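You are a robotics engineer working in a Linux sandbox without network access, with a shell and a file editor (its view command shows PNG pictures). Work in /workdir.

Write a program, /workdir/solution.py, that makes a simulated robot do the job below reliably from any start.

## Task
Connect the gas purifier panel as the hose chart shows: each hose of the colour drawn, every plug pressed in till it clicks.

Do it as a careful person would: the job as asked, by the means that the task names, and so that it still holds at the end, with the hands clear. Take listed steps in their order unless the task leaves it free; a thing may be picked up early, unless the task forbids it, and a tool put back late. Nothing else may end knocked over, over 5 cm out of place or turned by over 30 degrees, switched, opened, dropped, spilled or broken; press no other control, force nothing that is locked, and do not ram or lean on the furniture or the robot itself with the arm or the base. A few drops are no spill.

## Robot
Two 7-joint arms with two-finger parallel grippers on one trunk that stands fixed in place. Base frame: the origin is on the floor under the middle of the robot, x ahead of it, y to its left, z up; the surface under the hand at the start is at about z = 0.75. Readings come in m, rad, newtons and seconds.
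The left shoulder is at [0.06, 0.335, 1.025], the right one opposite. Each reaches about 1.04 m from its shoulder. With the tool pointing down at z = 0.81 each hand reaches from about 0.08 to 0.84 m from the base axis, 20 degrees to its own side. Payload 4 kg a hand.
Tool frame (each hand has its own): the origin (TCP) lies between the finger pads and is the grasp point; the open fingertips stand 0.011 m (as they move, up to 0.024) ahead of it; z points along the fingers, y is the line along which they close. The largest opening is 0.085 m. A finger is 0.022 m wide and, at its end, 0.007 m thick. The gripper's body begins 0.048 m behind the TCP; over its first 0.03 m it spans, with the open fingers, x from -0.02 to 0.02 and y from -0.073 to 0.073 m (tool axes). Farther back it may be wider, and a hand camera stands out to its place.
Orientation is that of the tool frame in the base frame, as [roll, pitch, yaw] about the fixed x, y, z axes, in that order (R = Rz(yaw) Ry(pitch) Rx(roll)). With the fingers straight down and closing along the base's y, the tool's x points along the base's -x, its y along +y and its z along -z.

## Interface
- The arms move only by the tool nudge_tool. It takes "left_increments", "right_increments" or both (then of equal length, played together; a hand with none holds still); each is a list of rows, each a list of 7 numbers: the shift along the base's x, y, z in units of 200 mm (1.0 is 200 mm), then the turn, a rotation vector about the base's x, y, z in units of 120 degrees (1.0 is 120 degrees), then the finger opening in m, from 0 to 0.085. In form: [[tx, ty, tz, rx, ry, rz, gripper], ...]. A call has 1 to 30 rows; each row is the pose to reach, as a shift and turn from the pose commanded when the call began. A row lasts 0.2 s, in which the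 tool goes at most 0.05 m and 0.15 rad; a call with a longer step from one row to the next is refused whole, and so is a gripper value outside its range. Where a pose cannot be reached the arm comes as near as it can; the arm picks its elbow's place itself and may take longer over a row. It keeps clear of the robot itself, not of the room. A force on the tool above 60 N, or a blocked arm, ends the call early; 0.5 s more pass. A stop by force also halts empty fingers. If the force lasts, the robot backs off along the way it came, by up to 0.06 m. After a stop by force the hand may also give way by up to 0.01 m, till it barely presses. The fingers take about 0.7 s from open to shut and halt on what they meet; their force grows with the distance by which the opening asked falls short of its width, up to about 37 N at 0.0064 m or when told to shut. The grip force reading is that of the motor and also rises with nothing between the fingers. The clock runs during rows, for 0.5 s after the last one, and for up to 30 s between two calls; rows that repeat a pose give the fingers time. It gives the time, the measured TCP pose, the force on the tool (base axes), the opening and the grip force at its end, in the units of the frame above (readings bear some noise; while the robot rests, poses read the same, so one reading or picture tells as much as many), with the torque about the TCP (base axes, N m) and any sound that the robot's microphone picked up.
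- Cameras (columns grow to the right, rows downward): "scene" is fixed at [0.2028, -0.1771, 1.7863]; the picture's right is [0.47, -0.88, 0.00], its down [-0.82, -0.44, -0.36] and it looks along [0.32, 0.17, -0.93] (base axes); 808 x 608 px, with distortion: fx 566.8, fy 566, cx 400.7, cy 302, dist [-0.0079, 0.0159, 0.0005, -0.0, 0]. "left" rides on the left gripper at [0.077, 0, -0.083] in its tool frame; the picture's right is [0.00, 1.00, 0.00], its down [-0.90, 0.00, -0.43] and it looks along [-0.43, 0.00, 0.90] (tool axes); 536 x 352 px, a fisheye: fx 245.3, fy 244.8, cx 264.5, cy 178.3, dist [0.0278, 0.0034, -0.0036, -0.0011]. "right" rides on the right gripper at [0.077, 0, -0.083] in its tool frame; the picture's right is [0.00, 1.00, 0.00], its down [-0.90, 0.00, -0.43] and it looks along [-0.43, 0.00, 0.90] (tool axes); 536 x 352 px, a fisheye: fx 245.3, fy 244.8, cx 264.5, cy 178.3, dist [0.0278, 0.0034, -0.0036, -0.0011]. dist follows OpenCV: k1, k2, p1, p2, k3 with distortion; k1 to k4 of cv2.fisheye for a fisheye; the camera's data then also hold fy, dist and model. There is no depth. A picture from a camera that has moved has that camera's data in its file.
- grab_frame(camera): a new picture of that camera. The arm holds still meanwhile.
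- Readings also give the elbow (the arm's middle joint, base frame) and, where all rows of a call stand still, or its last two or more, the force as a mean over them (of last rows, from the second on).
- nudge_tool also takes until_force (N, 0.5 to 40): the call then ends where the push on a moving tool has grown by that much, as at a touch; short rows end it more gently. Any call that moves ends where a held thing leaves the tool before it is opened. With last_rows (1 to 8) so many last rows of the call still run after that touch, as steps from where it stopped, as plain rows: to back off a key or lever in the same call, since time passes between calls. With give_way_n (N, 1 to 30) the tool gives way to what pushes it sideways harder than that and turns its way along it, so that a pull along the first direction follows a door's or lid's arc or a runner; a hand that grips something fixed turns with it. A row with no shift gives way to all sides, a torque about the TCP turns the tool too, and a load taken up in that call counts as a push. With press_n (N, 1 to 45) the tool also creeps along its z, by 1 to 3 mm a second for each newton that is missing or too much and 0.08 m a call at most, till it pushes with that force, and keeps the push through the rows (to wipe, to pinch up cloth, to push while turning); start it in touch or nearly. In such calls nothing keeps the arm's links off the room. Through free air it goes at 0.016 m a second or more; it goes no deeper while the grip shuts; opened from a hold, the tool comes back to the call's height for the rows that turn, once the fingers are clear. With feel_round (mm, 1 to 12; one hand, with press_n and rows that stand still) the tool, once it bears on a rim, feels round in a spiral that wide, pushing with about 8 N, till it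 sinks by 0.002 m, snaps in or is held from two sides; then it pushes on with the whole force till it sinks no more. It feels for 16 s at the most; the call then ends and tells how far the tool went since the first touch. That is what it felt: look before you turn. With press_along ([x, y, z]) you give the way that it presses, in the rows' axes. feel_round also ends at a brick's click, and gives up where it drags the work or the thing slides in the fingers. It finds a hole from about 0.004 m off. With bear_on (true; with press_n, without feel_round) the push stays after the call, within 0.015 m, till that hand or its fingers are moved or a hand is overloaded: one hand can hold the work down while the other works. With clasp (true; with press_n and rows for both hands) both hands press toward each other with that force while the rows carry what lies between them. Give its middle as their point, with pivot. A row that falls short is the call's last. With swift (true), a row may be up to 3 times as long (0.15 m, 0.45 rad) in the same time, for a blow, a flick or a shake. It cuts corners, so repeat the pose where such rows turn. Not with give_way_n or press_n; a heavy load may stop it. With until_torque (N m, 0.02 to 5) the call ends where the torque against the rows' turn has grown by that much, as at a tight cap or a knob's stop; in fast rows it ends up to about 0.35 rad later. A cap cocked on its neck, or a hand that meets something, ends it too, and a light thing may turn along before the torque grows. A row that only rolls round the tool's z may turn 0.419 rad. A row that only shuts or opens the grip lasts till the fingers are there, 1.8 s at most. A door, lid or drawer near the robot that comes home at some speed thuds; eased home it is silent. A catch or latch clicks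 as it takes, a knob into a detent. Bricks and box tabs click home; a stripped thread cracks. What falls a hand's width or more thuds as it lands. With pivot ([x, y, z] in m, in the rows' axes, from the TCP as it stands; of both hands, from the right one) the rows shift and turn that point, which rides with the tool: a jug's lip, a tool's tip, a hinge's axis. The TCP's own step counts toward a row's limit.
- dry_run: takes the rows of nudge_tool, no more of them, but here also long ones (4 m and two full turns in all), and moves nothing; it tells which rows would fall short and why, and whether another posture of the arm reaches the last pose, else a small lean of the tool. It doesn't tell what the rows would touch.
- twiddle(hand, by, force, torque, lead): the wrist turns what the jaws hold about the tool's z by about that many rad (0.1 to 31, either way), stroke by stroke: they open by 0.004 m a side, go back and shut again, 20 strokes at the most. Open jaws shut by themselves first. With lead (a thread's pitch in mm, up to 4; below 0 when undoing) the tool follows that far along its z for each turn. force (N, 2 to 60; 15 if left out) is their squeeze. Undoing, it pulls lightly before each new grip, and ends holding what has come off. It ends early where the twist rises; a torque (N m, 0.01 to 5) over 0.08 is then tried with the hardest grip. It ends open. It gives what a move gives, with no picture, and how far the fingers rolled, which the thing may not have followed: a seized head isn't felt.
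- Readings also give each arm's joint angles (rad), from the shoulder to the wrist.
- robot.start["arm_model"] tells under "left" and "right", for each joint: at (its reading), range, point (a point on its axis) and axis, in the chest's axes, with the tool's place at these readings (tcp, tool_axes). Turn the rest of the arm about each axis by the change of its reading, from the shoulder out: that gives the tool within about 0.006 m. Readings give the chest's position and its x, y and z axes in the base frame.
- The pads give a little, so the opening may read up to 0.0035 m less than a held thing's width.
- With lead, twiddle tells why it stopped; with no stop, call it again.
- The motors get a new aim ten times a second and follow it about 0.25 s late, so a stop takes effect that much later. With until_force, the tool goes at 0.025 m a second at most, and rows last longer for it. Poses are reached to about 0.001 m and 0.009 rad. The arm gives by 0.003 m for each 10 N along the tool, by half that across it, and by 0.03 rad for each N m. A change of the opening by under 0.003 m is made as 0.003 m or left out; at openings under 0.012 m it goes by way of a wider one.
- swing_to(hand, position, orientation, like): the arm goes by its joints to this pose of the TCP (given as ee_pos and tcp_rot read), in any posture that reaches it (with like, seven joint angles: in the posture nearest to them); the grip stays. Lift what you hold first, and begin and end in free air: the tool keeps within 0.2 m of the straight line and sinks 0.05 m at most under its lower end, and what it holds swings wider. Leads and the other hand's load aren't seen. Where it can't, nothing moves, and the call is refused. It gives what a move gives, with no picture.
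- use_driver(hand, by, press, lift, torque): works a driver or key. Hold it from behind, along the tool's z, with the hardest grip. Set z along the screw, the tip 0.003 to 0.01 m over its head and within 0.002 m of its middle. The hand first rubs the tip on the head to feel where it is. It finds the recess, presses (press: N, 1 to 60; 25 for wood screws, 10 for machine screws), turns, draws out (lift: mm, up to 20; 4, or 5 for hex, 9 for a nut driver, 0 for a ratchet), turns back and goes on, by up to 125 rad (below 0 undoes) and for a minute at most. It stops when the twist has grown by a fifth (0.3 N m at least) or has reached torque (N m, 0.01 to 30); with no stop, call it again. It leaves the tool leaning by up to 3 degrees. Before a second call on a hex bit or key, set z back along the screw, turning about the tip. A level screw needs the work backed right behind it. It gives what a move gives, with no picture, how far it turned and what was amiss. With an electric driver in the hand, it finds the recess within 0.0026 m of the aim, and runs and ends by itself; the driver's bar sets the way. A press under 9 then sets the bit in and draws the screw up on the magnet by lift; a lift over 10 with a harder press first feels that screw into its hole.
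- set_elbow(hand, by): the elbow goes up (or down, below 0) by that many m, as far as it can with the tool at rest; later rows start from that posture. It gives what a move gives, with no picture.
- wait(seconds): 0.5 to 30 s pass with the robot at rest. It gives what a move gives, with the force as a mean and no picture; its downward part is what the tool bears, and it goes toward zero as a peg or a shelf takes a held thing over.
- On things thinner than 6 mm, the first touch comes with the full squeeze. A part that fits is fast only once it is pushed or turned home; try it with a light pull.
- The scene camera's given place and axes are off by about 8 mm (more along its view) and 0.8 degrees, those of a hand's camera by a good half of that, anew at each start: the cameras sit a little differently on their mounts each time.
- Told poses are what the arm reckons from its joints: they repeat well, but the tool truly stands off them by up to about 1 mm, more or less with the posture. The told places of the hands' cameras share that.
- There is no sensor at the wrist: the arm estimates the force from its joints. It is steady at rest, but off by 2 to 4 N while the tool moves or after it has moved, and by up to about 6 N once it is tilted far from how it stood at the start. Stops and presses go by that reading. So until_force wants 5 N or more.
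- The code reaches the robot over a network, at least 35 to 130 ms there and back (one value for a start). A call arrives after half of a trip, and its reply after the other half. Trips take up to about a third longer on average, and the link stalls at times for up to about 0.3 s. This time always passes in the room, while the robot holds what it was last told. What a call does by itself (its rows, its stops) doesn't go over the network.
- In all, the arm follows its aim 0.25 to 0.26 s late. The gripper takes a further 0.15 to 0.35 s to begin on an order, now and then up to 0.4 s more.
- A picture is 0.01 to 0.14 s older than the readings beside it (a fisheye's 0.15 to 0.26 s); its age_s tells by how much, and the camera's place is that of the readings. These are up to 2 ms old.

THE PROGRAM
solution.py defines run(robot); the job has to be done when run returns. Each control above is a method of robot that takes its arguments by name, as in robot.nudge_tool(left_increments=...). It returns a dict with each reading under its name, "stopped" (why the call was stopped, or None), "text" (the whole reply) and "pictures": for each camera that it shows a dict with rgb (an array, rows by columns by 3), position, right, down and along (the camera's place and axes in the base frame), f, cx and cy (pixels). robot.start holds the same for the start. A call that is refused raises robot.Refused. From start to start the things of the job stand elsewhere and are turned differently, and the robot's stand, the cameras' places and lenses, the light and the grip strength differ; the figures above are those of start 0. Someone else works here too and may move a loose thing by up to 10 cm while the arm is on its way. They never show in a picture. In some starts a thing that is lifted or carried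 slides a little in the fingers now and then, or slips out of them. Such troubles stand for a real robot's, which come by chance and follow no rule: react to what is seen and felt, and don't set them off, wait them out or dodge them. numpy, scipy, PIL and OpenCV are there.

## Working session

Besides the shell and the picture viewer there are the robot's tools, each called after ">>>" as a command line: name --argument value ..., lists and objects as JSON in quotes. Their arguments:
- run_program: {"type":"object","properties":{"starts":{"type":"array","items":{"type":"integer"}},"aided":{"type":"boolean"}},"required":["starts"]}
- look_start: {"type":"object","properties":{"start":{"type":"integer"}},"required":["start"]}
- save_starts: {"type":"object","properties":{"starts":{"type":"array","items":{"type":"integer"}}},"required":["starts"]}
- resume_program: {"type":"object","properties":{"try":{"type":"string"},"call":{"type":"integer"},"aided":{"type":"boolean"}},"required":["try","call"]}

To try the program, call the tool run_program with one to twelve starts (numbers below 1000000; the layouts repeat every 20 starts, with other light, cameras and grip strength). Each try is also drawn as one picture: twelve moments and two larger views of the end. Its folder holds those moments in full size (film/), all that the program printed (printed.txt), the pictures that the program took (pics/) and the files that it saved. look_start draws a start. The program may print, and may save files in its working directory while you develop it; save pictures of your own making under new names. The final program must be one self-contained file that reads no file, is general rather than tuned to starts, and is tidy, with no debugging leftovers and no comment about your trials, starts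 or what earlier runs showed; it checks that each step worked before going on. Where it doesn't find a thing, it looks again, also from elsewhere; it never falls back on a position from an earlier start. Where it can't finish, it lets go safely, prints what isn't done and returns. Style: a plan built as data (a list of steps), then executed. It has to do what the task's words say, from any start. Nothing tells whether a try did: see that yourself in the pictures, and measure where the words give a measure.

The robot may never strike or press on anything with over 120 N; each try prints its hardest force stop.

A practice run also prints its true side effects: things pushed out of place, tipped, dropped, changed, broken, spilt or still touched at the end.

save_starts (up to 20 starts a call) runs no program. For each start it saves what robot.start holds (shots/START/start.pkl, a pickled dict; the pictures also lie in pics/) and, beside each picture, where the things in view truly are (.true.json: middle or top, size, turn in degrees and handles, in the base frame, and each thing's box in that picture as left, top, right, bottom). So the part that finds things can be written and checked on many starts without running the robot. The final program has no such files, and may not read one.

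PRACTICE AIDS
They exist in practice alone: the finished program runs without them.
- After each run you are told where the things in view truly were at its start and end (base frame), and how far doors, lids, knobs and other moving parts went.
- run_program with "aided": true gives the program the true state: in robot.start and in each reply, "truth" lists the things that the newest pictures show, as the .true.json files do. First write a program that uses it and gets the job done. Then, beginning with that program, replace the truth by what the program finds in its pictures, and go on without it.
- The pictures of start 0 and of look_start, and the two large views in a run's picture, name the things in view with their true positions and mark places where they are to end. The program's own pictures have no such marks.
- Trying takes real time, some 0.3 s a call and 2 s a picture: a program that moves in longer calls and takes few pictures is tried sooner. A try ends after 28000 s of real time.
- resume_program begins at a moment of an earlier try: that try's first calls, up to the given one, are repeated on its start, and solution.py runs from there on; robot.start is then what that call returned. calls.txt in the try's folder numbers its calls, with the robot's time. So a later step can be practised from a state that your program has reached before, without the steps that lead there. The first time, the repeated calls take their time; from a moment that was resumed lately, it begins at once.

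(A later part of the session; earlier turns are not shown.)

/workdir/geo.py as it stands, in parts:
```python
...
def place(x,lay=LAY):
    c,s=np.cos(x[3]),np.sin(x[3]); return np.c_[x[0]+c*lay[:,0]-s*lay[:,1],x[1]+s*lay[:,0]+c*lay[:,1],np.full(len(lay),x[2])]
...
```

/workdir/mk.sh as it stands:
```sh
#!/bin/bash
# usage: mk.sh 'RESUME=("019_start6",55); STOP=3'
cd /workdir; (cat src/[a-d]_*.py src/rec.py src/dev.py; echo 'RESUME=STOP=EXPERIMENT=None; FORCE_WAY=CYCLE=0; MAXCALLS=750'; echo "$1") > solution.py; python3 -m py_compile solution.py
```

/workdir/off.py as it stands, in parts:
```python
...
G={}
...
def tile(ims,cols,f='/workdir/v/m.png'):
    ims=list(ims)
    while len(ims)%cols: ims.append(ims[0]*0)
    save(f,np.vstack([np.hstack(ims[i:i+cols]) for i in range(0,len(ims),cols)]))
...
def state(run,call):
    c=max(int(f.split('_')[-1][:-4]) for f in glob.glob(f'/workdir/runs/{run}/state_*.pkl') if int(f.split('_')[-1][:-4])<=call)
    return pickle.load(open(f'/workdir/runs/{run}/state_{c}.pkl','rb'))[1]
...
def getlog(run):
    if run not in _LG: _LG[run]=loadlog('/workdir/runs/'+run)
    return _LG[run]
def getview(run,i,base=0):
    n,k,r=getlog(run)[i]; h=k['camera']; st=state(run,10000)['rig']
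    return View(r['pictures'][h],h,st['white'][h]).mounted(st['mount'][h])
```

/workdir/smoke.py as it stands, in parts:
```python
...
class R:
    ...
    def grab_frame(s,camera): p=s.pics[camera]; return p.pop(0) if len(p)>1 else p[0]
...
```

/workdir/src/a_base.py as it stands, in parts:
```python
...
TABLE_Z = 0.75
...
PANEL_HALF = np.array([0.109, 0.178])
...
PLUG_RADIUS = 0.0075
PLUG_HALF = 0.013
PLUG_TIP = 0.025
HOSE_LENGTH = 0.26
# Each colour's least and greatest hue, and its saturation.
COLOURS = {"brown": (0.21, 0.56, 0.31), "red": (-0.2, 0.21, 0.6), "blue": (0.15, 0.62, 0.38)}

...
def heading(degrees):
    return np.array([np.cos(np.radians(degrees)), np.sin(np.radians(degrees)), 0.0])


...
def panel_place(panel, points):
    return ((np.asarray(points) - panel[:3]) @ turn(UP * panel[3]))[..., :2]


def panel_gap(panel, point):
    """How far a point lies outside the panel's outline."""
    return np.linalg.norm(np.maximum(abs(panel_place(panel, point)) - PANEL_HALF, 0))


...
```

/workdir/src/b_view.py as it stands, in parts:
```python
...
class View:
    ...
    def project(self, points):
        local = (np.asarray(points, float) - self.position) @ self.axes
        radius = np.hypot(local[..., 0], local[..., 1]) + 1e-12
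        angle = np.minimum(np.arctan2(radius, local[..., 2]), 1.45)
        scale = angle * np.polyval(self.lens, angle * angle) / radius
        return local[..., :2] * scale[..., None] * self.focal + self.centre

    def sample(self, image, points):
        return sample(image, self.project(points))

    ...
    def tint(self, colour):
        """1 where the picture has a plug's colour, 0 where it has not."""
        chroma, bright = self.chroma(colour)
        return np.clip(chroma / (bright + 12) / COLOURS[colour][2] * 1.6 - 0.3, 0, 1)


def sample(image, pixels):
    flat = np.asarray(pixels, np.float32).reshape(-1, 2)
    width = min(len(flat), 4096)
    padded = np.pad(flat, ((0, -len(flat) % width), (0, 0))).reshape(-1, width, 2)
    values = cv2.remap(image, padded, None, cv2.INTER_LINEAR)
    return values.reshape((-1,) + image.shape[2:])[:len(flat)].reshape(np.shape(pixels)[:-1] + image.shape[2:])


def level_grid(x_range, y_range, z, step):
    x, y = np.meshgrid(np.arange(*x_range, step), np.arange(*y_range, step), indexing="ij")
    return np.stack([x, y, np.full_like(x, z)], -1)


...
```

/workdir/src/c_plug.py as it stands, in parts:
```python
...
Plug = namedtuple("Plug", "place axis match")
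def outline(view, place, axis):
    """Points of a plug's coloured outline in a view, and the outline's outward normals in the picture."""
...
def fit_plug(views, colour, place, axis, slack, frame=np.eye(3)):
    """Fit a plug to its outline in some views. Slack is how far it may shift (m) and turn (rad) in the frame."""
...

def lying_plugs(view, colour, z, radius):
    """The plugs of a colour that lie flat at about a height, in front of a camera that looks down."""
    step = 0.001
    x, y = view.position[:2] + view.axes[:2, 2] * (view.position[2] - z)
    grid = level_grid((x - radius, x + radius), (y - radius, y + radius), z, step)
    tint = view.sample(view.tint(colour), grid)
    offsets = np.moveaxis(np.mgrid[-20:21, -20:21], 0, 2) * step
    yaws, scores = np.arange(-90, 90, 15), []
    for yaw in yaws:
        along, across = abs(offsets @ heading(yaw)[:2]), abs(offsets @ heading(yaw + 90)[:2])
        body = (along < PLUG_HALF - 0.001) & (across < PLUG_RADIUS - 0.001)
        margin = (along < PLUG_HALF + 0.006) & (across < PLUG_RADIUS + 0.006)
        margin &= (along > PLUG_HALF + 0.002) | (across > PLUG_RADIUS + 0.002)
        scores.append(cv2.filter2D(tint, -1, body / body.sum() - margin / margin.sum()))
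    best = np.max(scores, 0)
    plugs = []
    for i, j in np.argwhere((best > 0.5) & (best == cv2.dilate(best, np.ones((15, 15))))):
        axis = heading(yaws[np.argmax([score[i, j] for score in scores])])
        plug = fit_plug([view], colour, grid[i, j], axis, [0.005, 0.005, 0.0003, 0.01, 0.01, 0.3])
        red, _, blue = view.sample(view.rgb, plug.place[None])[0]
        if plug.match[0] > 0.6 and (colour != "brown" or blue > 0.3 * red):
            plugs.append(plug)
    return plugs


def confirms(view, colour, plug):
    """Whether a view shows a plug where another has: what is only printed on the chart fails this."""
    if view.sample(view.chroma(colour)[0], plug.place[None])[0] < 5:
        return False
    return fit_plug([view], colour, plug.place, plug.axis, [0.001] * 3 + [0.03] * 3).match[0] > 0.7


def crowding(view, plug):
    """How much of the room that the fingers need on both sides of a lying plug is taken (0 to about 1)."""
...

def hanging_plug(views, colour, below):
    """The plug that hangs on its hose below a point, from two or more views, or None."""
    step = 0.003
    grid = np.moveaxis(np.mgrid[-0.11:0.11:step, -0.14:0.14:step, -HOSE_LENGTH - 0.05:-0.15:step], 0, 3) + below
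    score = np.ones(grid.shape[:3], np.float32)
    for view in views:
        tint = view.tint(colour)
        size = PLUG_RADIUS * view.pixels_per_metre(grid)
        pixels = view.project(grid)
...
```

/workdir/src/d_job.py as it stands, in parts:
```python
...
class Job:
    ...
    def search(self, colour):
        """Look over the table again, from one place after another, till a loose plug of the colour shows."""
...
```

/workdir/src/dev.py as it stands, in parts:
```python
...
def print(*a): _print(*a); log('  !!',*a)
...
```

View /workdir/v/m.png

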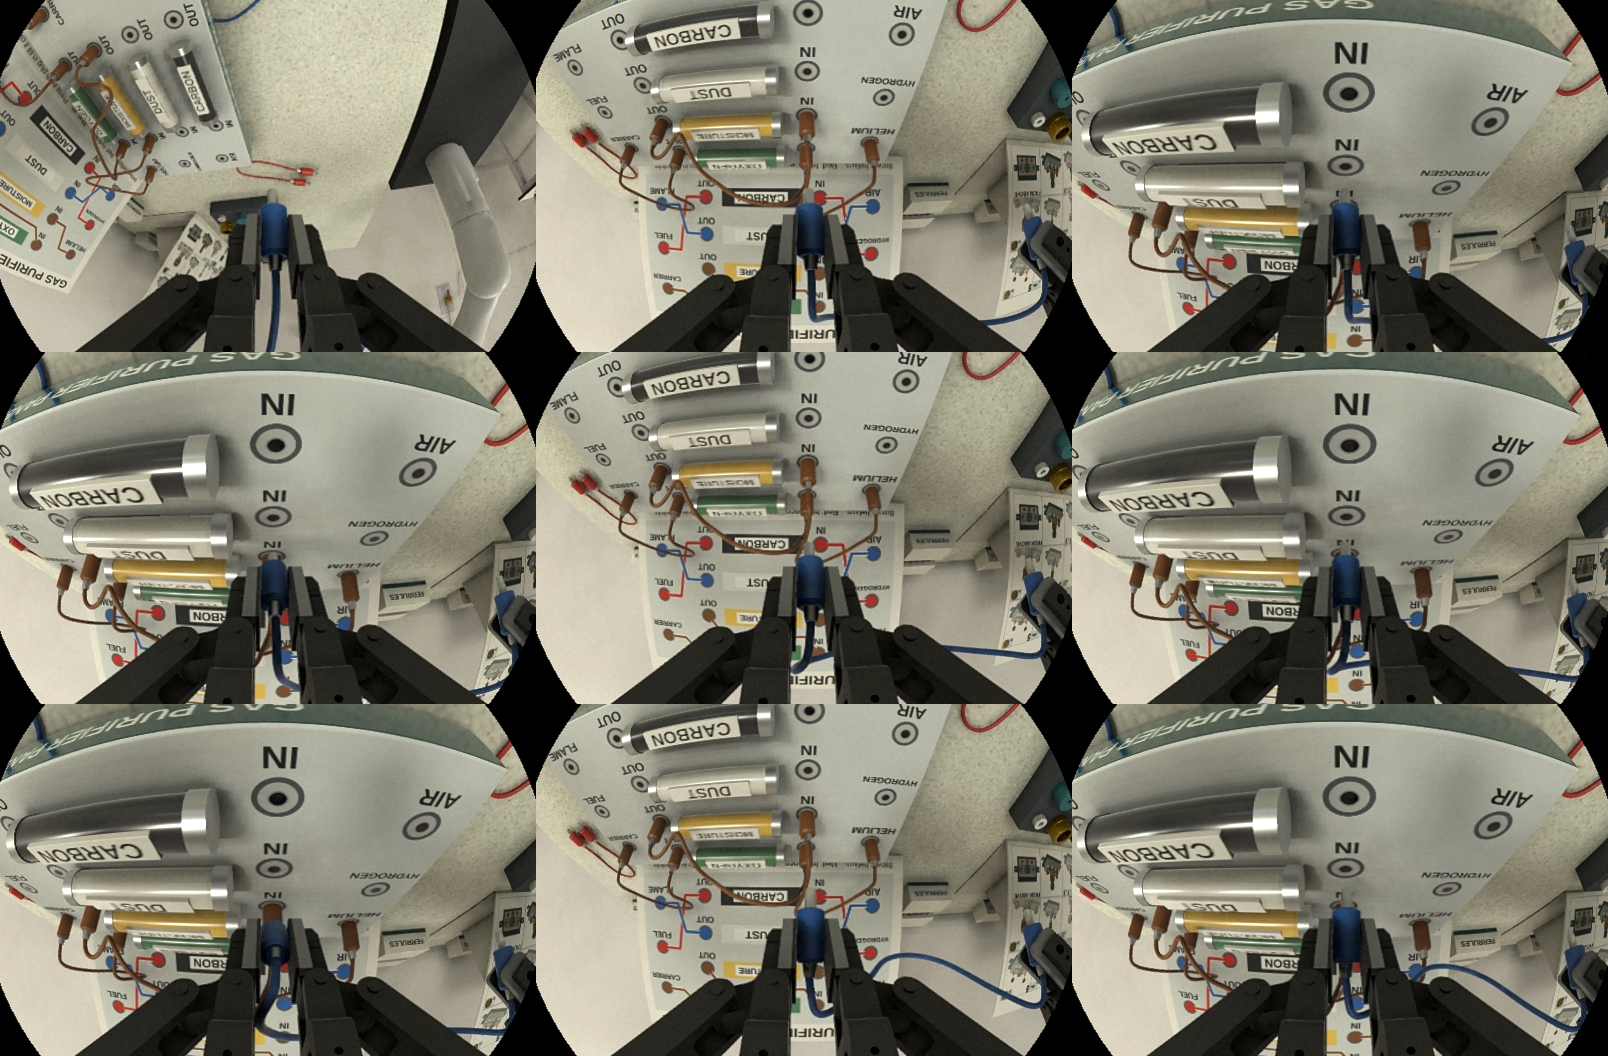

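```bash
cd /workdir && cat > bt.py <<'E'
import re,glob,numpy as np,sys
rows=[]; rej=[]
for f in sorted(glob.glob('runs/02[3-9]_start*/trace.txt')+glob.glob('runs/0[3-9]?_start*/trace.txt')):
    last=None; H={}; L=open(f).read().split('\n'); cam=None
    for i,l in enumerate(L):
        m=re.match(r' +\[(\d+) grab_frame.* (left|right) ',l)
        if m: cam=m[2]
        if '## between' in l:
            last=eval(re.findall(r'\[[^\]]*\]',l)[-1]); mt=eval(re.findall(r'\[[^\]]*\]',l)[1])
            if 'gave way' in L[i+1]+L[i+2]+L[i+3]: rej.append((*last,mt[0]))
        if '## held' in l:
            pend=(last,float(re.search(r'inhand \[.*?\] (\S+)',l)[1]))
        if '## slide' in l:
            z=eval(re.findall(r'\[[^\]]*\]',l)[0])[2]
            if z>0.86: H[cam]=pend
            elif cam in H and H[cam]:
                t=next((x for x in L[i:i+4] if 'first touch' in x),None)
                if t:
                    d=np.array(eval(re.search(r'first touch: (\[.*?\])',t)[1]))*1000
                    ang=re.search(r'ang (\S+)',l)
                    ps=[]
                    for x in L[i+1:i+14]:
                        if '## slide' in x or '==' in x: break
                        if '## pressed' in x: ps.append(x.split()[2]+('*' if 'snap' in x else ''))
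                    rows.append((H[cam][0],H[cam][1],np.hypot(*d[:2]),float(ang[1]) if ang else np.nan,ps,f[5:17]))
                H[cam]=None
D=np.array([np.hypot(r[0][0],r[0][2]) for r in rows]); first=np.array([r[4][0].endswith('*') for r in rows]); anyp=np.array([r[4][-1].endswith('*') for r in rows])
lat=np.array([r[2] for r in rows]); ang=np.array([r[3] for r in rows])
for a,b in ((0,.5),(.5,1),(1,1.5),(1.5,2),(2,2.5),(2.5,3),(3,4.1)):
    k=(D>=a)&(D<b)
    if k.any(): print(a,b,k.sum(),'first',first[k].mean().round(2),'any',anyp[k].mean().round(2),'lat',lat[k].mean().round(1),'ang',np.nanmean(ang[k]).round(1),np.nanmax(ang[k]))
print([ (r[0],r[1],r[3],r[4],r[5]) for r in rows if not r[4][-1].endswith('*')])
print(len(rej),np.sort(np.round([np.linalg.norm(r[:3]) for r in rej])).astype(int).tolist())
T=np.array([r[1] for r in rows])
for a,b in ((30,36),(36,39),(39,45)):
    k=(T>=a)&(T<b); print('tilt',a,b,k.sum(),first[k].mean().round(2),anyp[k].mean().round(2), 'depth',np.mean([float(r[4][-1][:-1]) for r,kk in zip(rows,k) if kk and r[4][-1].endswith('*')]).round(1))
print(np.sort([float(r[4][-1][:-1]) for r in rows if r[4][-1].endswith('*')])[-25:])
E
python3 bt.py
```

```text
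0 0.5 44 first 0.73 any 0.98 lat 2.0 ang 1.6 4.0
0.5 1 95 first 0.68 any 0.92 lat 2.1 ang 1.7 5.0
1 1.5 61 first 0.75 any 0.87 lat 2.2 ang 1.6 3.9
1.5 2 27 first 0.78 any 0.89 lat 3.3 ang 1.8 5.9
2 2.5 24 first 0.71 any 1.0 lat 3.4 ang 2.0 7.1
2.5 3 21 first 0.81 any 0.9 lat 3.8 ang 1.6 5.7
3 4.1 24 first 0.33 any 0.46 lat 5.6 ang 1.3 4.0
[([0.4, 0.2, -0.6], 39.8, 5.0, ['0.7'], '023_start14/'), ([1.1, -0.2, -1.6], 42.8, 5.9, ['0.7'], '023_start14/'), ([-2.2, 0.2, 2.2], 34.7, nan, ['-1.4'], '023_start3/t'), ([-0.5, 0.3, 1.0], 35.1, 1.6, ['-0.6'], '025_start22/'), ([-2.6, 0.1, 2.8], 36.8, 2.0, ['1.9'], '025_start22/'), ([-0.5, 0.6, 0.6], 37.1, 1.7, ['1.4'], '025_start22/'), ([-1.1, 0.4, 0.5], 37.1, 0.9, ['2.5'], '025_start22/'), ([-0.1, -0.2, 1.2], 37.0, 1.0, ['1.1'], '025_start22/'), ([-0.7, 0.4, 0.8], 37.1, 1.4, ['2.0'], '025_start22/'), ([-0.5, 0.5, 1.3], 36.9, 3.6, ['-1.0'], '025_start22/'), ([-0.7, 0.4, 1.0], 36.7, 2.4, ['-1.6'], '025_start22/'), ([-0.6, 0.4, 1.2], 37.0, 1.8, ['1.1'], '025_start22/'), ([-0.6, 0.5, 1.3], 37.3, 1.1, ['1.5'], '025_start22/'), ([-0.6, -0.0, 0.2], 36.9, 1.4, ['1.3'], '025_start22/'), ([-0.3, 0.2, 0.8], 36.9, 1.5, ['0.9'], '025_start22/'), ([-1.7, -0.3, 2.6], 35.1, 1.2, ['-0.9'], '025_start22/'), ([-2.8, 0.6, 2.6], 36.8, 0.9, ['0.1'], '025_start22/'), ([-1.8, -0.5, 3.4], 36.8, 1.4, ['-0.8'], '025_start22/'), ([-0.1, 0.7, -0.7], 37.0, nan, ['1.2'], '025_start22/'), ([-0.6, -0.4, 1.8], 34.8, nan, ['-0.6'], '025_start22/'), ([-0.6, -0.4, 1.6], 35.4, nan, ['-0.7'], '025_start22/'), ([-2.6, -0.4, 3.0], 37.0, nan, ['-0.3'], '025_start22/'), ([-1.7, -0.2, 2.3], 37.1, nan, ['-0.1'], '025_start22/'), ([-1.9, -0.3, 2.9], 37.2, nan, ['-0.0'], '025_start22/'), ([-2.0, -0.4, 2.4], 36.7, nan, ['0.3'], '025_start22/'), ([-1.9, -0.5, 2.6], 37.2, nan, ['0.0'],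 '025_start22/'), ([-1.9, -0.3, 2.5], 37.3, nan, ['-0.4'], '025_start22/'), ([-2.2, -0.1, 2.9], 37.2, nan, ['0.4'], '025_start22/'), ([-0.4, 0.1, 0.1], 37.4, 1.7, ['8.9', '8.6', '8.4', '11.8'], '025_start23/'), ([-0.6, 0.6, -0.5], 34.9, 0.6, ['1.2'], '026_start43/'), ([-1.8, -0.4, 2.4], 34.7, nan, ['1.3'], '027_start41/'), ([-2.3, 0.1, 1.3], 36.9, nan, ['16.9'], '027_start41/'), ([0.2, -0.4, -3.2], 41.6, 0.8, ['11.6', '10.8', '10.2', '13.9'], '027_start45/'), ([-0.2, -0.1, -0.7], 37.1, 3.4, ['4.5', '4.3', '4.1', '8.2'], '027_start45/'), ([-0.6, -0.1, -0.1], 35.1, 3.4, ['0.5'], '027_start76/')]
62 [4, 4, 4, 4, 4, 4, 4, 4, 4, 4, 4, 5, 5, 5, 5, 5, 5, 5, 5, 5, 5, 6, 6, 6, 6, 6, 6, 6, 6, 7, 7, 7, 8, 8, 8, 9, 9, 9, 10, 10, 10, 10, 10, 10, 11, 11, 12, 12, 12, 13, 13, 13, 14, 14, 14, 18, 18, 18, 20, 20, 25, 26]
tilt 30 36 153 0.81 0.95 depth 11.9
tilt 36 39 66 0.58 0.64 depth 12.0
tilt 39 45 77 0.57 0.96 depth 11.9
[13.2 13.2 13.3 13.3 13.4 13.5 13.5 13.6 13.6 13.7 13.7 13.7 13.7 13.7
 13.8 13.9 13.9 13.9 14.  14.  14.2 14.4 14.7 14.8 15.9]
```

```bash
cd /workdir && cat > bt2.py <<'E'
from off import *
import re
rows=[]
for f in sorted(glob.glob('runs/02[3-9]_start*/trace.txt')):
    run=f.split('/')[1]
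    if run=='025_start22': continue
    L=open(f).read().split('\n'); lg=getlog(run); n=0; cam=[]
    for i,l in enumerate(L):
        m=re.match(r' +\[(\d+) (\w+)',l)
        if m:
            n=int(m[1])
            if m[2]=='grab_frame': cam.append((n,l.split()[-2]))
        if '## between' in l:
            b=np.array(eval(re.findall(r'\[[^\]]*\]',l)[-1])); hand=cam[-2][1]; mt=eval(re.findall(r'\[[^\]]*\]',l)[1])
        if '## held' in l and 'ERR' in l:
            r=lg[n][2]; R=Rotation.from_euler('xyz',r[hand+'_tcp_rot']).as_matrix()
            e=R.T@np.array(eval(re.search(r'ERR (\[.*?\])',l)[1])); a=np.radians(float(re.search(r'inhand \[.*?\] (\S+)',l)[1]))
            ax=np.array([np.sin(a),0,np.cos(a)]); ac=np.array([np.cos(a),0,-np.sin(a)])
            rows.append((b@ac,-e@ac,b@ax,-e@ax,mt[1]))
    G.get('LOGS',{}).clear()
r=np.array(rows); print(len(r))
for k,nm in ((0,'across'),(2,'along')):
    x,y=r[:,k],r[:,k+1]; p=np.polyfit(x,y,1); print(nm,'slope,off',p.round(2),'sd y',y.std().round(2),'mean',y.mean().round(2),'res',(y-np.polyval(p,x)).std().round(2),'sd y-x',(y-x).std().round(2))
for a,b in ((-5,-3),(-3,-2),(-2,-1),(-1,0),(0,1),(1,5)):
    k=(r[:,0]>=a)&(r[:,0]<b); print(a,b,k.sum(),r[k,0].mean().round(1),r[k,1].mean().round(1),r[k,1].std().round(1))
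E
tail -22 off.py; python3 bt2.py
```

```text
    for f in glob.glob(f'/workdir/shots/{s}/pics/*.true.json'):
        for t in json.load(open(f))['things']:
            if 'plug' in t['name']: T[tuple(t['centre'])]=t
    return list(T.values())
def crop(v,plugs,half=0.035,n=240):
    c=v.project(plugs[0].place); r=half*v.pixels_per_metre(plugs[0].place); k=n/(2*r)
    M=np.array([[k,0,n/2-k*c[0]],[0,k,n/2-k*c[1]]]); im=cv2.warpAffine(v.rgb,M,(n,n),flags=cv2.INTER_CUBIC); im=np.clip(im*1.3,0,255).astype(np.uint8)
    for pl,col in zip(plugs,((0,255,0),(255,255,0),(255,0,255))):
        px=np.vstack([outline(v,pl.place,pl.axis)[1],v.project(pl.place+pl.axis*PLUG_TIP)])
        for q in px: cv2.circle(im,tuple(np.round((q-c)*k+n/2).astype(int)),1,col,-1)
    return im

def state(run,call):
    c=max(int(f.split('_')[-1][:-4]) for f in glob.glob(f'/workdir/runs/{run}/state_*.pkl') if int(f.split('_')[-1][:-4])<=call)
    return pickle.load(open(f'/workdir/runs/{run}/state_{c}.pkl','rb'))[1]
_LG={}
def getlog(run):
    if run not in _LG: _LG[run]=loadlog('/workdir/runs/'+run)
    return _LG[run]
def getview(run,i,base=0):
    n,k,r=getlog(run)[i]; h=k['camera']; st=state(run,10000)['rig']
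    return View(r['pictures'][h],h,st['white'][h]).mounted(st['mount'][h])
200
across slope,off [ 0.68 -0.03] sd y 1.41 mean -0.27 res 1.07 sd y-x 1.16
along slope,off [0.11 0.27] sd y 1.15 mean 0.27 res 1.15 sd y-x 1.28
-5 -3 5 -3.3 -3.4 1.5
-3 -2 25 -2.4 -1.8 1.3
-2 -1 28 -1.4 -0.6 0.8
-1 0 62 -0.5 -0.3 0.7
0 1 53 0.5 0.3 0.8
1 5 27 1.8 1.1 1.7
```

```bash
cd /workdir && cp runs/027_start53/state_135.pkl runs/027_start53/state_142.pkl && ./mk.sh '
RESUME=("027_start53",142)
def EXPERIMENT(job):
    rig=job.rig; hand="right"; socket="MOISTURE OUT"
    def tell(tag):
        rig.look(hand); t=_true(job.socket(socket)+0.012*UP); print(tag,t["centre"],t["tilt"],rig.pose(hand)[0].round(4),rig.reading[hand+"_contact_force"],rig.reading.get("heard"))
    tell("start")
    p,R=rig.pose(hand)
    rig.move({hand:(p+0.0015*UP,None,None)},rest=3); tell("pull1.5")
    rig.move({hand:(p+0.003*UP,None,None)},rest=3); tell("pull3")
    rig.grip(hand,0.025); tell("open")
    rig.move({hand:(p+0.006*UP,None,None)},rest=2); rig.grip(hand,0); tell("regrip")
    rig.press(hand,26); tell("press")
    for d in (5,-10):
        p,R=rig.pose(hand); rig.press(hand,26,R[:,1]*np.radians(d),pivot=list(job.socket(socket)-p)); tell("rock")
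    rig.grip(hand,0.025); tell("open")
'
```

```text
(no output)
```

>>> resume_program --try "027_start53" --call 142 --aided true

```text
start 53: the program ran to its end; ended at 244 s after 18 calls; force stops 0; side effects: none; picture: runs/028_start53/film.png
truly, at the start (base frame, m): brown gas hose middle [0.527, 0.18, 0.753]; brown hose plug middle [0.455, 0.223, 0.757], turned -112.0 degrees; brown hose plug middle [0.44, 0.186, 0.757], turned -112.0 degrees; brown gas hose middle [0.503, -0.222, 0.753]; brown hose plug middle [0.416, -0.22, 0.757], turned -68.0 degrees; brown hose plug middle [0.431, -0.258, 0.757], turned -68.0 degrees; brown gas hose middle [0.876, -0.304, 0.753]; brown hose plug middle [0.791, -0.309, 0.757], turned -74.0 degrees; brown hose plug middle [0.802, -0.347, 0.757], turned -74.0 degrees; red gas hose middle [0.609, 0.266, 0.753]; red hose plug middle [0.529, 0.297, 0.757], turned -97.0 degrees; red hose plug middle [0.524, 0.257, 0.757], turned -98.0 degrees; red gas hose middle [0.794, -0.257, 0.753]; red hose plug middle [0.707, -0.248, 0.757], turned -76.0 degrees; red hose plug middle [0.717, -0.287, 0.757], turned -76.0 degrees; blue gas hose middle [0.775, 0.288, 0.753]
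truly, at the end (base frame, m): brown gas hose middle [0.687, -0.038, 0.851]; brown hose plug middle [0.684, 0.052, 0.801], turned -161.0 degrees; brown hose plug middle [0.627, -0.102, 0.801], turned -38.0 degrees; brown gas hose middle [0.503, -0.222, 0.753]; brown hose plug middle [0.416, -0.221, 0.758], turned -68.0 degrees; brown hose plug middle [0.431, -0.258, 0.757], turned -68.0 degrees; brown gas hose middle [0.715, -0.135, 0.838]; brown hose plug middle [0.679, -0.104, 0.801], turned -107.0 degrees; brown hose plug middle [0.664, -0.176, 0.801], turned -5.0 degrees; red gas hose middle [0.609, 0.266, 0.753]; red hose plug middle [0.529, 0.297, 0.757], turned -97.0 degrees; red hose plug middle [0.524, 0.257, 0.757], turned -98.0 degrees; red gas hose middle [0.794, -0.257, 0.753]; red hose plug middle [0.707, -0.248, 0.757], turned -76.0 degrees; red hose plug middle [0.717, -0.287, 0.757], turned -76.0 degrees; blue gas hose middle [0.775, 0.288, 0.753]
start [0.626, -0.103, 0.803] 3 [ 0.6155 -0.1113  0.8154] [-0.5, 0.5, 4.7] snap
pull1.5 [0.626, -0.103, 0.803] 3 [ 0.6156 -0.1113  0.8155] [-0.9, 0.2, 1.4] None
pull3 [0.626, -0.103, 0.804] 3 [ 0.6156 -0.111   0.8168] [-2.3, -0.4, -5.7] None
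open [0.626, -0.103, 0.804] 2 [ 0.6161 -0.1109  0.8177] [0.9, 0.0, 2.3] None
regrip [0.626, -0.102, 0.804] 2 [ 0.6149 -0.1115  0.8234] [0.3, -0.1, -0.5] None
press [0.627, -0.102, 0.801] 0 [ 0.6154 -0.1113  0.8197] [-5.0, -4.1, 25.3] None
rock [0.628, -0.101, 0.801] 4 [ 0.6175 -0.1093  0.8212] [-6.0, -4.9, 27.1] None
rock [0.627, -0.102, 0.801] 0 [ 0.6147 -0.112   0.8181] [-1.1, 0.2, 22.9] None
open [0.627, -0.102, 0.801] 0 [ 0.6147 -0.1121  0.8182] [1.1, 1.3, 2.9] None
```

```bash
cd /workdir && grep -n "choices" runs/027_start48/trace.txt | cut -c1-200; python3 ev.py 027_start48 330 420 | cut -c1-200; cat > tl.py <<'E'
from off import *
run,col=sys.argv[1:3]; lg=getlog(run); seen=[]; out=[]
for i,(n,k,r) in enumerate(lg):
    for t in r.get('truth') or []:
        if col in t['name'] and 'plug' in t['name'] and t['centre'][2]<0.77:
            c=np.array(t['centre'])
            if all(np.linalg.norm(c-s)>0.004 for s in seen): seen.append(c); out.append(f"{i}:{c[:2].round(3).tolist()} y{t['yaw']}")
print(' | '.join(out))
E
python3 tl.py 027_start48 red; python3 ev.py 027_start48 0 330 | grep -o "[0-9]*[lr] l\[[^]]*\]" | tr '\n' ' '
```

```text
21:  ## choices brown [[0.75, -0.321, 0.757], [0.745, -0.281, 0.757], [0.551, 0.274, 0.757], [0.418, -0.193, 0.757], [0.403, -0.156, 0.757], [0.549, 0.234, 0.757]]
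22:  ## choices red [[0.766, -0.24, 0.757], [0.764, -0.201, 0.757], [0.455, 0.325, 0.757], [0.452, 0.286, 0.757]]
23:  ## choices blue [[0.716, 0.344, 0.757], [0.703, 0.306, 0.757], [0.504, -0.225, 0.757], [0.506, -0.185, 0.757]]

 c331 -l p13.7* 
step 11 connect [blue, DUST OUT, FLAME] 
step 12 connect [red, CARBON OUT, FUEL] 
 c341 -- 342:right (row 10: joint 4 at its end ; short by 0.005 m and 0.017 rad)'] ] 344r l[0.766,-0.24,0.757] t90/90 
 c348 -s 351r 352l h[0.429,0.014,0.984] t2/6 355l h2[0.429,0.015,0.984] t5/6 held 
 c363 ls 
 c366 l- 360l 361r 362l 369l 370r h[0.435,0.006,0.987] t5/13 373r h2[0.436,0.004,0.988] t14/13 held 
 c381 ll p10.4 p14.0* 
 c392 -l p14.0* 
step 13 connect [red, CARBON OUT, FUEL] 
step 14 connect [red, HYDROGEN, CARBON IN] 
 c404 -- 406l !!the red plug is no longer where it was 
 c407 -- 409l 410r 412l 413r 415l l[0.563,0.271,0.757] t90/90 
 c419 s-
0:[0.453, 0.326] y-94.0 | 0:[0.451, 0.286] y-94.0 | 0:[0.764, -0.2] y-87.0 | 0:[0.766, -0.24] y-88.0 | 81:[0.556, 0.307] y84.0 | 81:[0.562, 0.27] y123.0
19r l[0.75,-0.321,0.757] 77l l[0.549,0.274,0.757] 139r l[0.418,-0.193,0.757] 226l l[0.716,0.344,0.757] 284r l[0.504,-0.225,0.757] 
```

```bash
cd /workdir && cp -r src src_v4 && python3 - <<'E'
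def edit(p,pairs):
    s=open(p).read()
    for a,b in pairs:
        if isinstance(a,tuple):
            assert s.count(a[0])==1,a; i=s.index(a[0]); j=s.index(a[1],i); s=s[:i]+b+s[j:]
        else:
            assert s.count(a)==1,(a,s.count(a)); s=s.replace(a,b)
    open(p,'w').write(s)
edit('src/a_base.py',[
('HOSE_LENGTH = 0.26\n','HOSE_LENGTH = 0.26\nHOSE_RADIUS = 0.0025\n'),
(('def panel_gap','\n\n\n# ----'),'''def panel_gap(panel, points):
    """How far points lie outside the panel's outline."""
    return np.linalg.norm(np.maximum(abs(panel_place(panel, points)) - PANEL_HALF, 0), axis=-1)'''),
])
edit('src/c_plug.py',[
(('def lying_plugs','        plug = fit_plug([view], colour, grid[i, j]'),'''def bar_scores(tint, shapes):
    """How well a coloured bar fits at each place of a 1 mm grid, and its direction there.

    `shapes` gives the bar and the margin that has to be free, from the distances along and across its middle.
    """
    offsets = np.moveaxis(np.mgrid[-20:21, -20:21], 0, 2) * 0.001
    yaws, scores = np.arange(-90, 90, 15), []
    for yaw in yaws:
        bar, margin = shapes(abs(offsets @ heading(yaw)[:2]), abs(offsets @ heading(yaw + 90)[:2]))
        scores.append(cv2.filter2D(tint, -1, bar / bar.sum() - margin / margin.sum()))
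    return np.max(scores, 0), yaws[np.argmax(scores, 0)]


def lying_plugs(view, colour, z, radius):
    """The plugs of a colour that lie flat at about a height, in front of a camera that looks down."""
    def shapes(along, across):
        outside = np.maximum(along - PLUG_HALF, across - PLUG_RADIUS)
        return outside < -0.001, abs(outside - 0.004) < 0.002

    x, y = view.position[:2] + view.axes[:2, 2] * (view.position[2] - z)
    grid = level_grid((x - radius, x + radius), (y - radius, y + radius), z, 0.001)
    best, yaws = bar_scores(view.sample(view.tint(colour), grid), shapes)
    plugs = []
    for i, j in np.argwhere((best > 0.5) & (best == cv2.dilate(best, np.ones((15, 15))))):
        axis = heading(yaws[i, j])
'''),
('def confirms(','''def lying_cord(views, colour, panel):
    """A stretch of hose that three views show on the table with room round it, given like a plug; or None."""
    def shapes(along, across):
        return (along < 0.012) & (across < 0.0015), (along < 0.014) & (across > 0.005) & (across < 0.014)

    grid = level_grid((0.22, 0.88), (-0.5, 0.55), TABLE_Z + HOSE_RADIUS, 0.001)
    tints = [view.sample(view.tint(colour), grid) for view in views]
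    best, yaws = bar_scores(np.sort(tints, 0)[-3], shapes)
    best *= panel_gap(panel, grid) > 0.035
    cords = [Plug(grid[i, j], heading(yaws[i, j]), best[i, j])
             for i, j in np.argwhere((best > 0.35) & (best == cv2.dilate(best, np.ones((21, 21)))))]
    return max(cords, default=None,
               key=lambda cord: cord.match - np.median([crowding(view, cord) for view in views
                                                        if view.sample(view.tint(colour), cord.place[None]) > 0.2]))


def confirms('''),
('def hanging_plug(','''def has_moved(before, after, colour):
    """Whether something of the colour stands elsewhere in the second of two views from one place."""
    return np.sum(abs(cv2.GaussianBlur(after.tint(colour) - before.tint(colour), (0, 0), 1)) > 0.4) > 40


def hanging_plug('''),
])
E
cat > t_cord.py <<'E'
from off import *
import re,multiprocessing as mp
def one(run):
    lg=getlog(run); st=state(run,20); idx=[i for i in range(1,12) if lg[i][0]=='grab_frame'][:6]
    vs=[getview(run,i) for i in idx]; P=st['panel']; out=[]; ims=[]
    for c in COLOURS:
        t0=time.time(); cd=lying_cord(vs,c,P)
        if cd is None: out.append(c+' None'); ims.append(np.zeros((120,120,3))); continue
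        v=min(vs,key=lambda v:np.linalg.norm(v.project(cd.place)-[264,120]))
        g=cd.place+level_grid((-.04,.04),(-.04,.04),0,.08/120)[:120,:120]; im=np.ascontiguousarray(np.clip(v.sample(v.rgb,g)*1.3,0,255).astype(np.uint8))
        cv2.circle(im,(60,60),2,(0,255,0),-1); q=(60+30*cd.axis[1::-1]).astype(int); cv2.circle(im,tuple(q),1,(0,255,0),-1); ims.append(im)
        out.append(f'{c} {cd.match:.2f}')
    # still pairs
    L=[(i,k['camera']) for i,(n,k,r) in enumerate(lg) if n=='grab_frame']; cnt=[]
    for (a,h),(b,_),(c,h2) in zip(L,L[1:],L[2:]):
        if h==h2 and c==a+2 and a>20 and len(cnt)<12:
            A,B=getview(run,a),getview(run,c); cnt.append(max(int(np.sum(abs(cv2.GaussianBlur(A.tint(k)-B.tint(k),(0,0),1))>0.4)) for k in COLOURS))
    return run+' '+' '.join(out)+f' t={time.time()-t0:.1f} {cnt}',ims
runs=[f.split('/')[-1] for f in sorted(glob.glob('runs/02[67]_*'))]
R=mp.Pool(2,maxtasksperchild=1).map(one,runs,1)
for r,_ in R: print(r)
tile([im for _,ims in R for im in ims],12)
E
python3 t_cord.py
```

```text
026_start42 brown 0.85 red 0.73 blue 0.71 t=1.0 [40, 0, 48, 0, 0, 43, 33, 0, 14, 0, 0, 2]
026_start43 brown 0.86 red 0.78 blue 0.73 t=1.0 [0, 0, 0, 0, 1, 5, 2, 1, 0, 0, 0, 0]
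026_start47 brown 0.77 red 0.61 blue 0.76 t=1.0 [0, 0, 0, 0, 1, 0, 0, 0, 0, 0, 0, 9]
026_start56 brown 0.88 red 0.70 blue 0.73 t=1.1 [4, 0, 1, 6, 0, 1, 1, 0, 0, 0, 0, 0]
027_start41 brown 0.85 red 0.46 blue 0.89 t=1.0 [0, 3, 17, 0, 1, 4, 0, 0, 0, 0, 0, 2]
027_start44 brown 0.69 red 0.41 blue 0.89 t=1.1 [24, 19, 10, 19, 12, 15, 1, 0, 0, 7, 0, 0]
027_start45 brown 0.87 red 0.74 blue 0.88 t=1.1 [49, 0, 15, 0, 2, 13, 0, 0, 0, 8, 0, 4]
027_start48 brown 0.79 red 0.62 blue 0.76 t=1.1 [0, 6, 0, 0, 0, 4, 6, 0, 0, 0, 0, 3]
027_start52 brown 0.80 red 0.74 blue 0.80 t=1.1 [8, 55, 39, 12, 14, 40, 0, 1, 6, 21, 0, 0]
027_start53 brown 0.82 red 0.71 blue 0.73 t=1.1 [2, 3, 0, 0, 0, 0, 0, 0, 0, 0, 0, 0]
027_start59 brown 0.82 red 0.55 blue 0.88 t=1.1 [15, 0, 1, 36, 10, 0, 0, 4, 1, 0, 0, 0]
027_start76 brown 0.91 red 0.71 blue 0.74 t=1.1 [1, 10, 16, 0, 0, 19, 11, 0, 0, 0, 0, 0]
```

View /workdir/v/m.png

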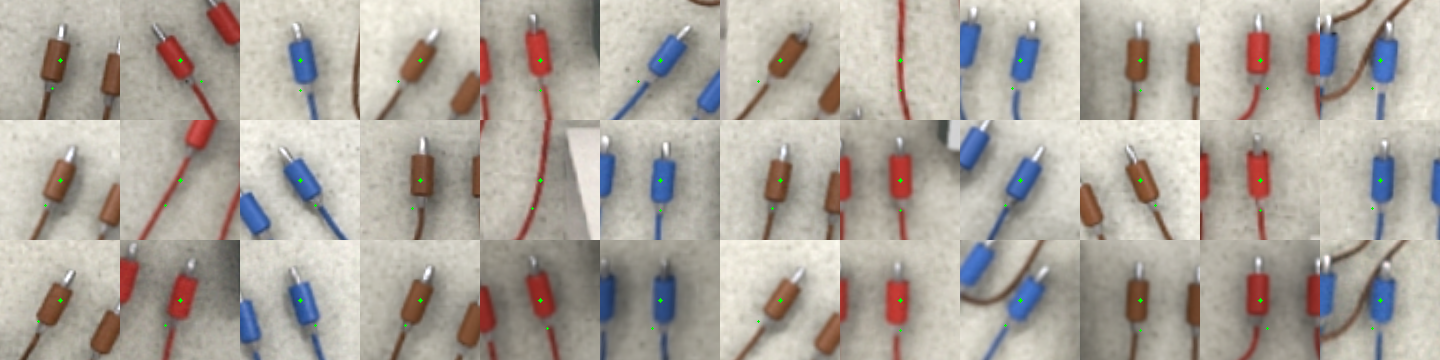

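```bash
cd /workdir && cat > ed.py <<'E'
def edit(p,pairs):
    s=open(p).read()
    for a,b in pairs:
        if isinstance(a,tuple):
            assert s.count(a[0])==1,a; i=s.index(a[0]); j=s.index(a[1],i); s=s[:i]+b+s[j:]
        else:
            assert s.count(a)==1,(a,s.count(a)); s=s.replace(a,b)
    open(p,'w').write(s)
E
python3 - <<'E'
from ed import edit
edit('src/a_base.py',[('HOSE_RADIUS = 0.0025','HOSE_RADIUS = 0.002')])
edit('src/c_plug.py',[
(('def lying_cord','def confirms('),'''def lying_cord(views, colour, panel):
    """A stretch of cord that two views show on the table with room round it, given like a plug; or None."""
    def shapes(along, across):
        return (along < 0.018) & (across < 0.0015), (along < 0.018) & (across > 0.005) & (across < 0.014)

    grid = level_grid((0.22, 0.88), (-0.5, 0.55), TABLE_Z + HOSE_RADIUS, 0.001)
    tint = np.sort([view.sample(view.tint(colour), grid) for view in views], 0)[-2]
    plugs = cv2.dilate(cv2.erode(tint, np.ones((7, 7))), np.ones((25, 25)))
    best, yaws = bar_scores(np.minimum(tint, 0.5) * (plugs < 0.3), shapes)
    best *= panel_gap(panel, grid) > 0.04
    cords = []
    for i, j in np.argwhere((best > 0.15) & (best == cv2.dilate(best, np.ones((21, 21))))):
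        cord = Plug(grid[i, j], heading(yaws[i, j]), best[i, j])
        view = min(views, key=lambda view: np.linalg.norm(np.cross(view.axes[:, 2], cord.place - view.position)))
        cords.append((crowding(view, cord) - cord.match + 0.5 * np.hypot(*cord.place[:2]), cord))
    return min(cords, key=lambda item: item[0])[1] if cords else None


'''),
('> 0.4) > 40','> 0.4) > 70'),
])
E
sed -i 's/and len(cnt)<12/and len(cnt)<0/' t_cord.py; python3 t_cord.py
```

```text
026_start42 brown 0.47 red 0.47 blue 0.39 t=0.8 []
026_start43 brown 0.41 red 0.44 blue 0.24 t=0.7 []
026_start47 brown 0.41 red 0.50 blue 0.35 t=0.8 []
026_start56 brown 0.47 red 0.42 blue 0.40 t=1.0 []
027_start41 brown 0.48 red 0.47 blue 0.45 t=0.8 []
027_start44 brown 0.41 red 0.48 blue 0.46 t=0.9 []
027_start45 brown 0.46 red 0.46 blue 0.44 t=0.8 []
027_start48 brown 0.48 red 0.48 blue 0.42 t=0.8 []
027_start52 brown 0.47 red 0.47 blue 0.48 t=0.8 []
027_start53 brown 0.45 red 0.50 blue 0.34 t=0.8 []
027_start59 brown 0.40 red 0.49 blue 0.36 t=0.8 []
027_start76 brown 0.41 red 0.27 blue 0.37 t=0.8 []
```

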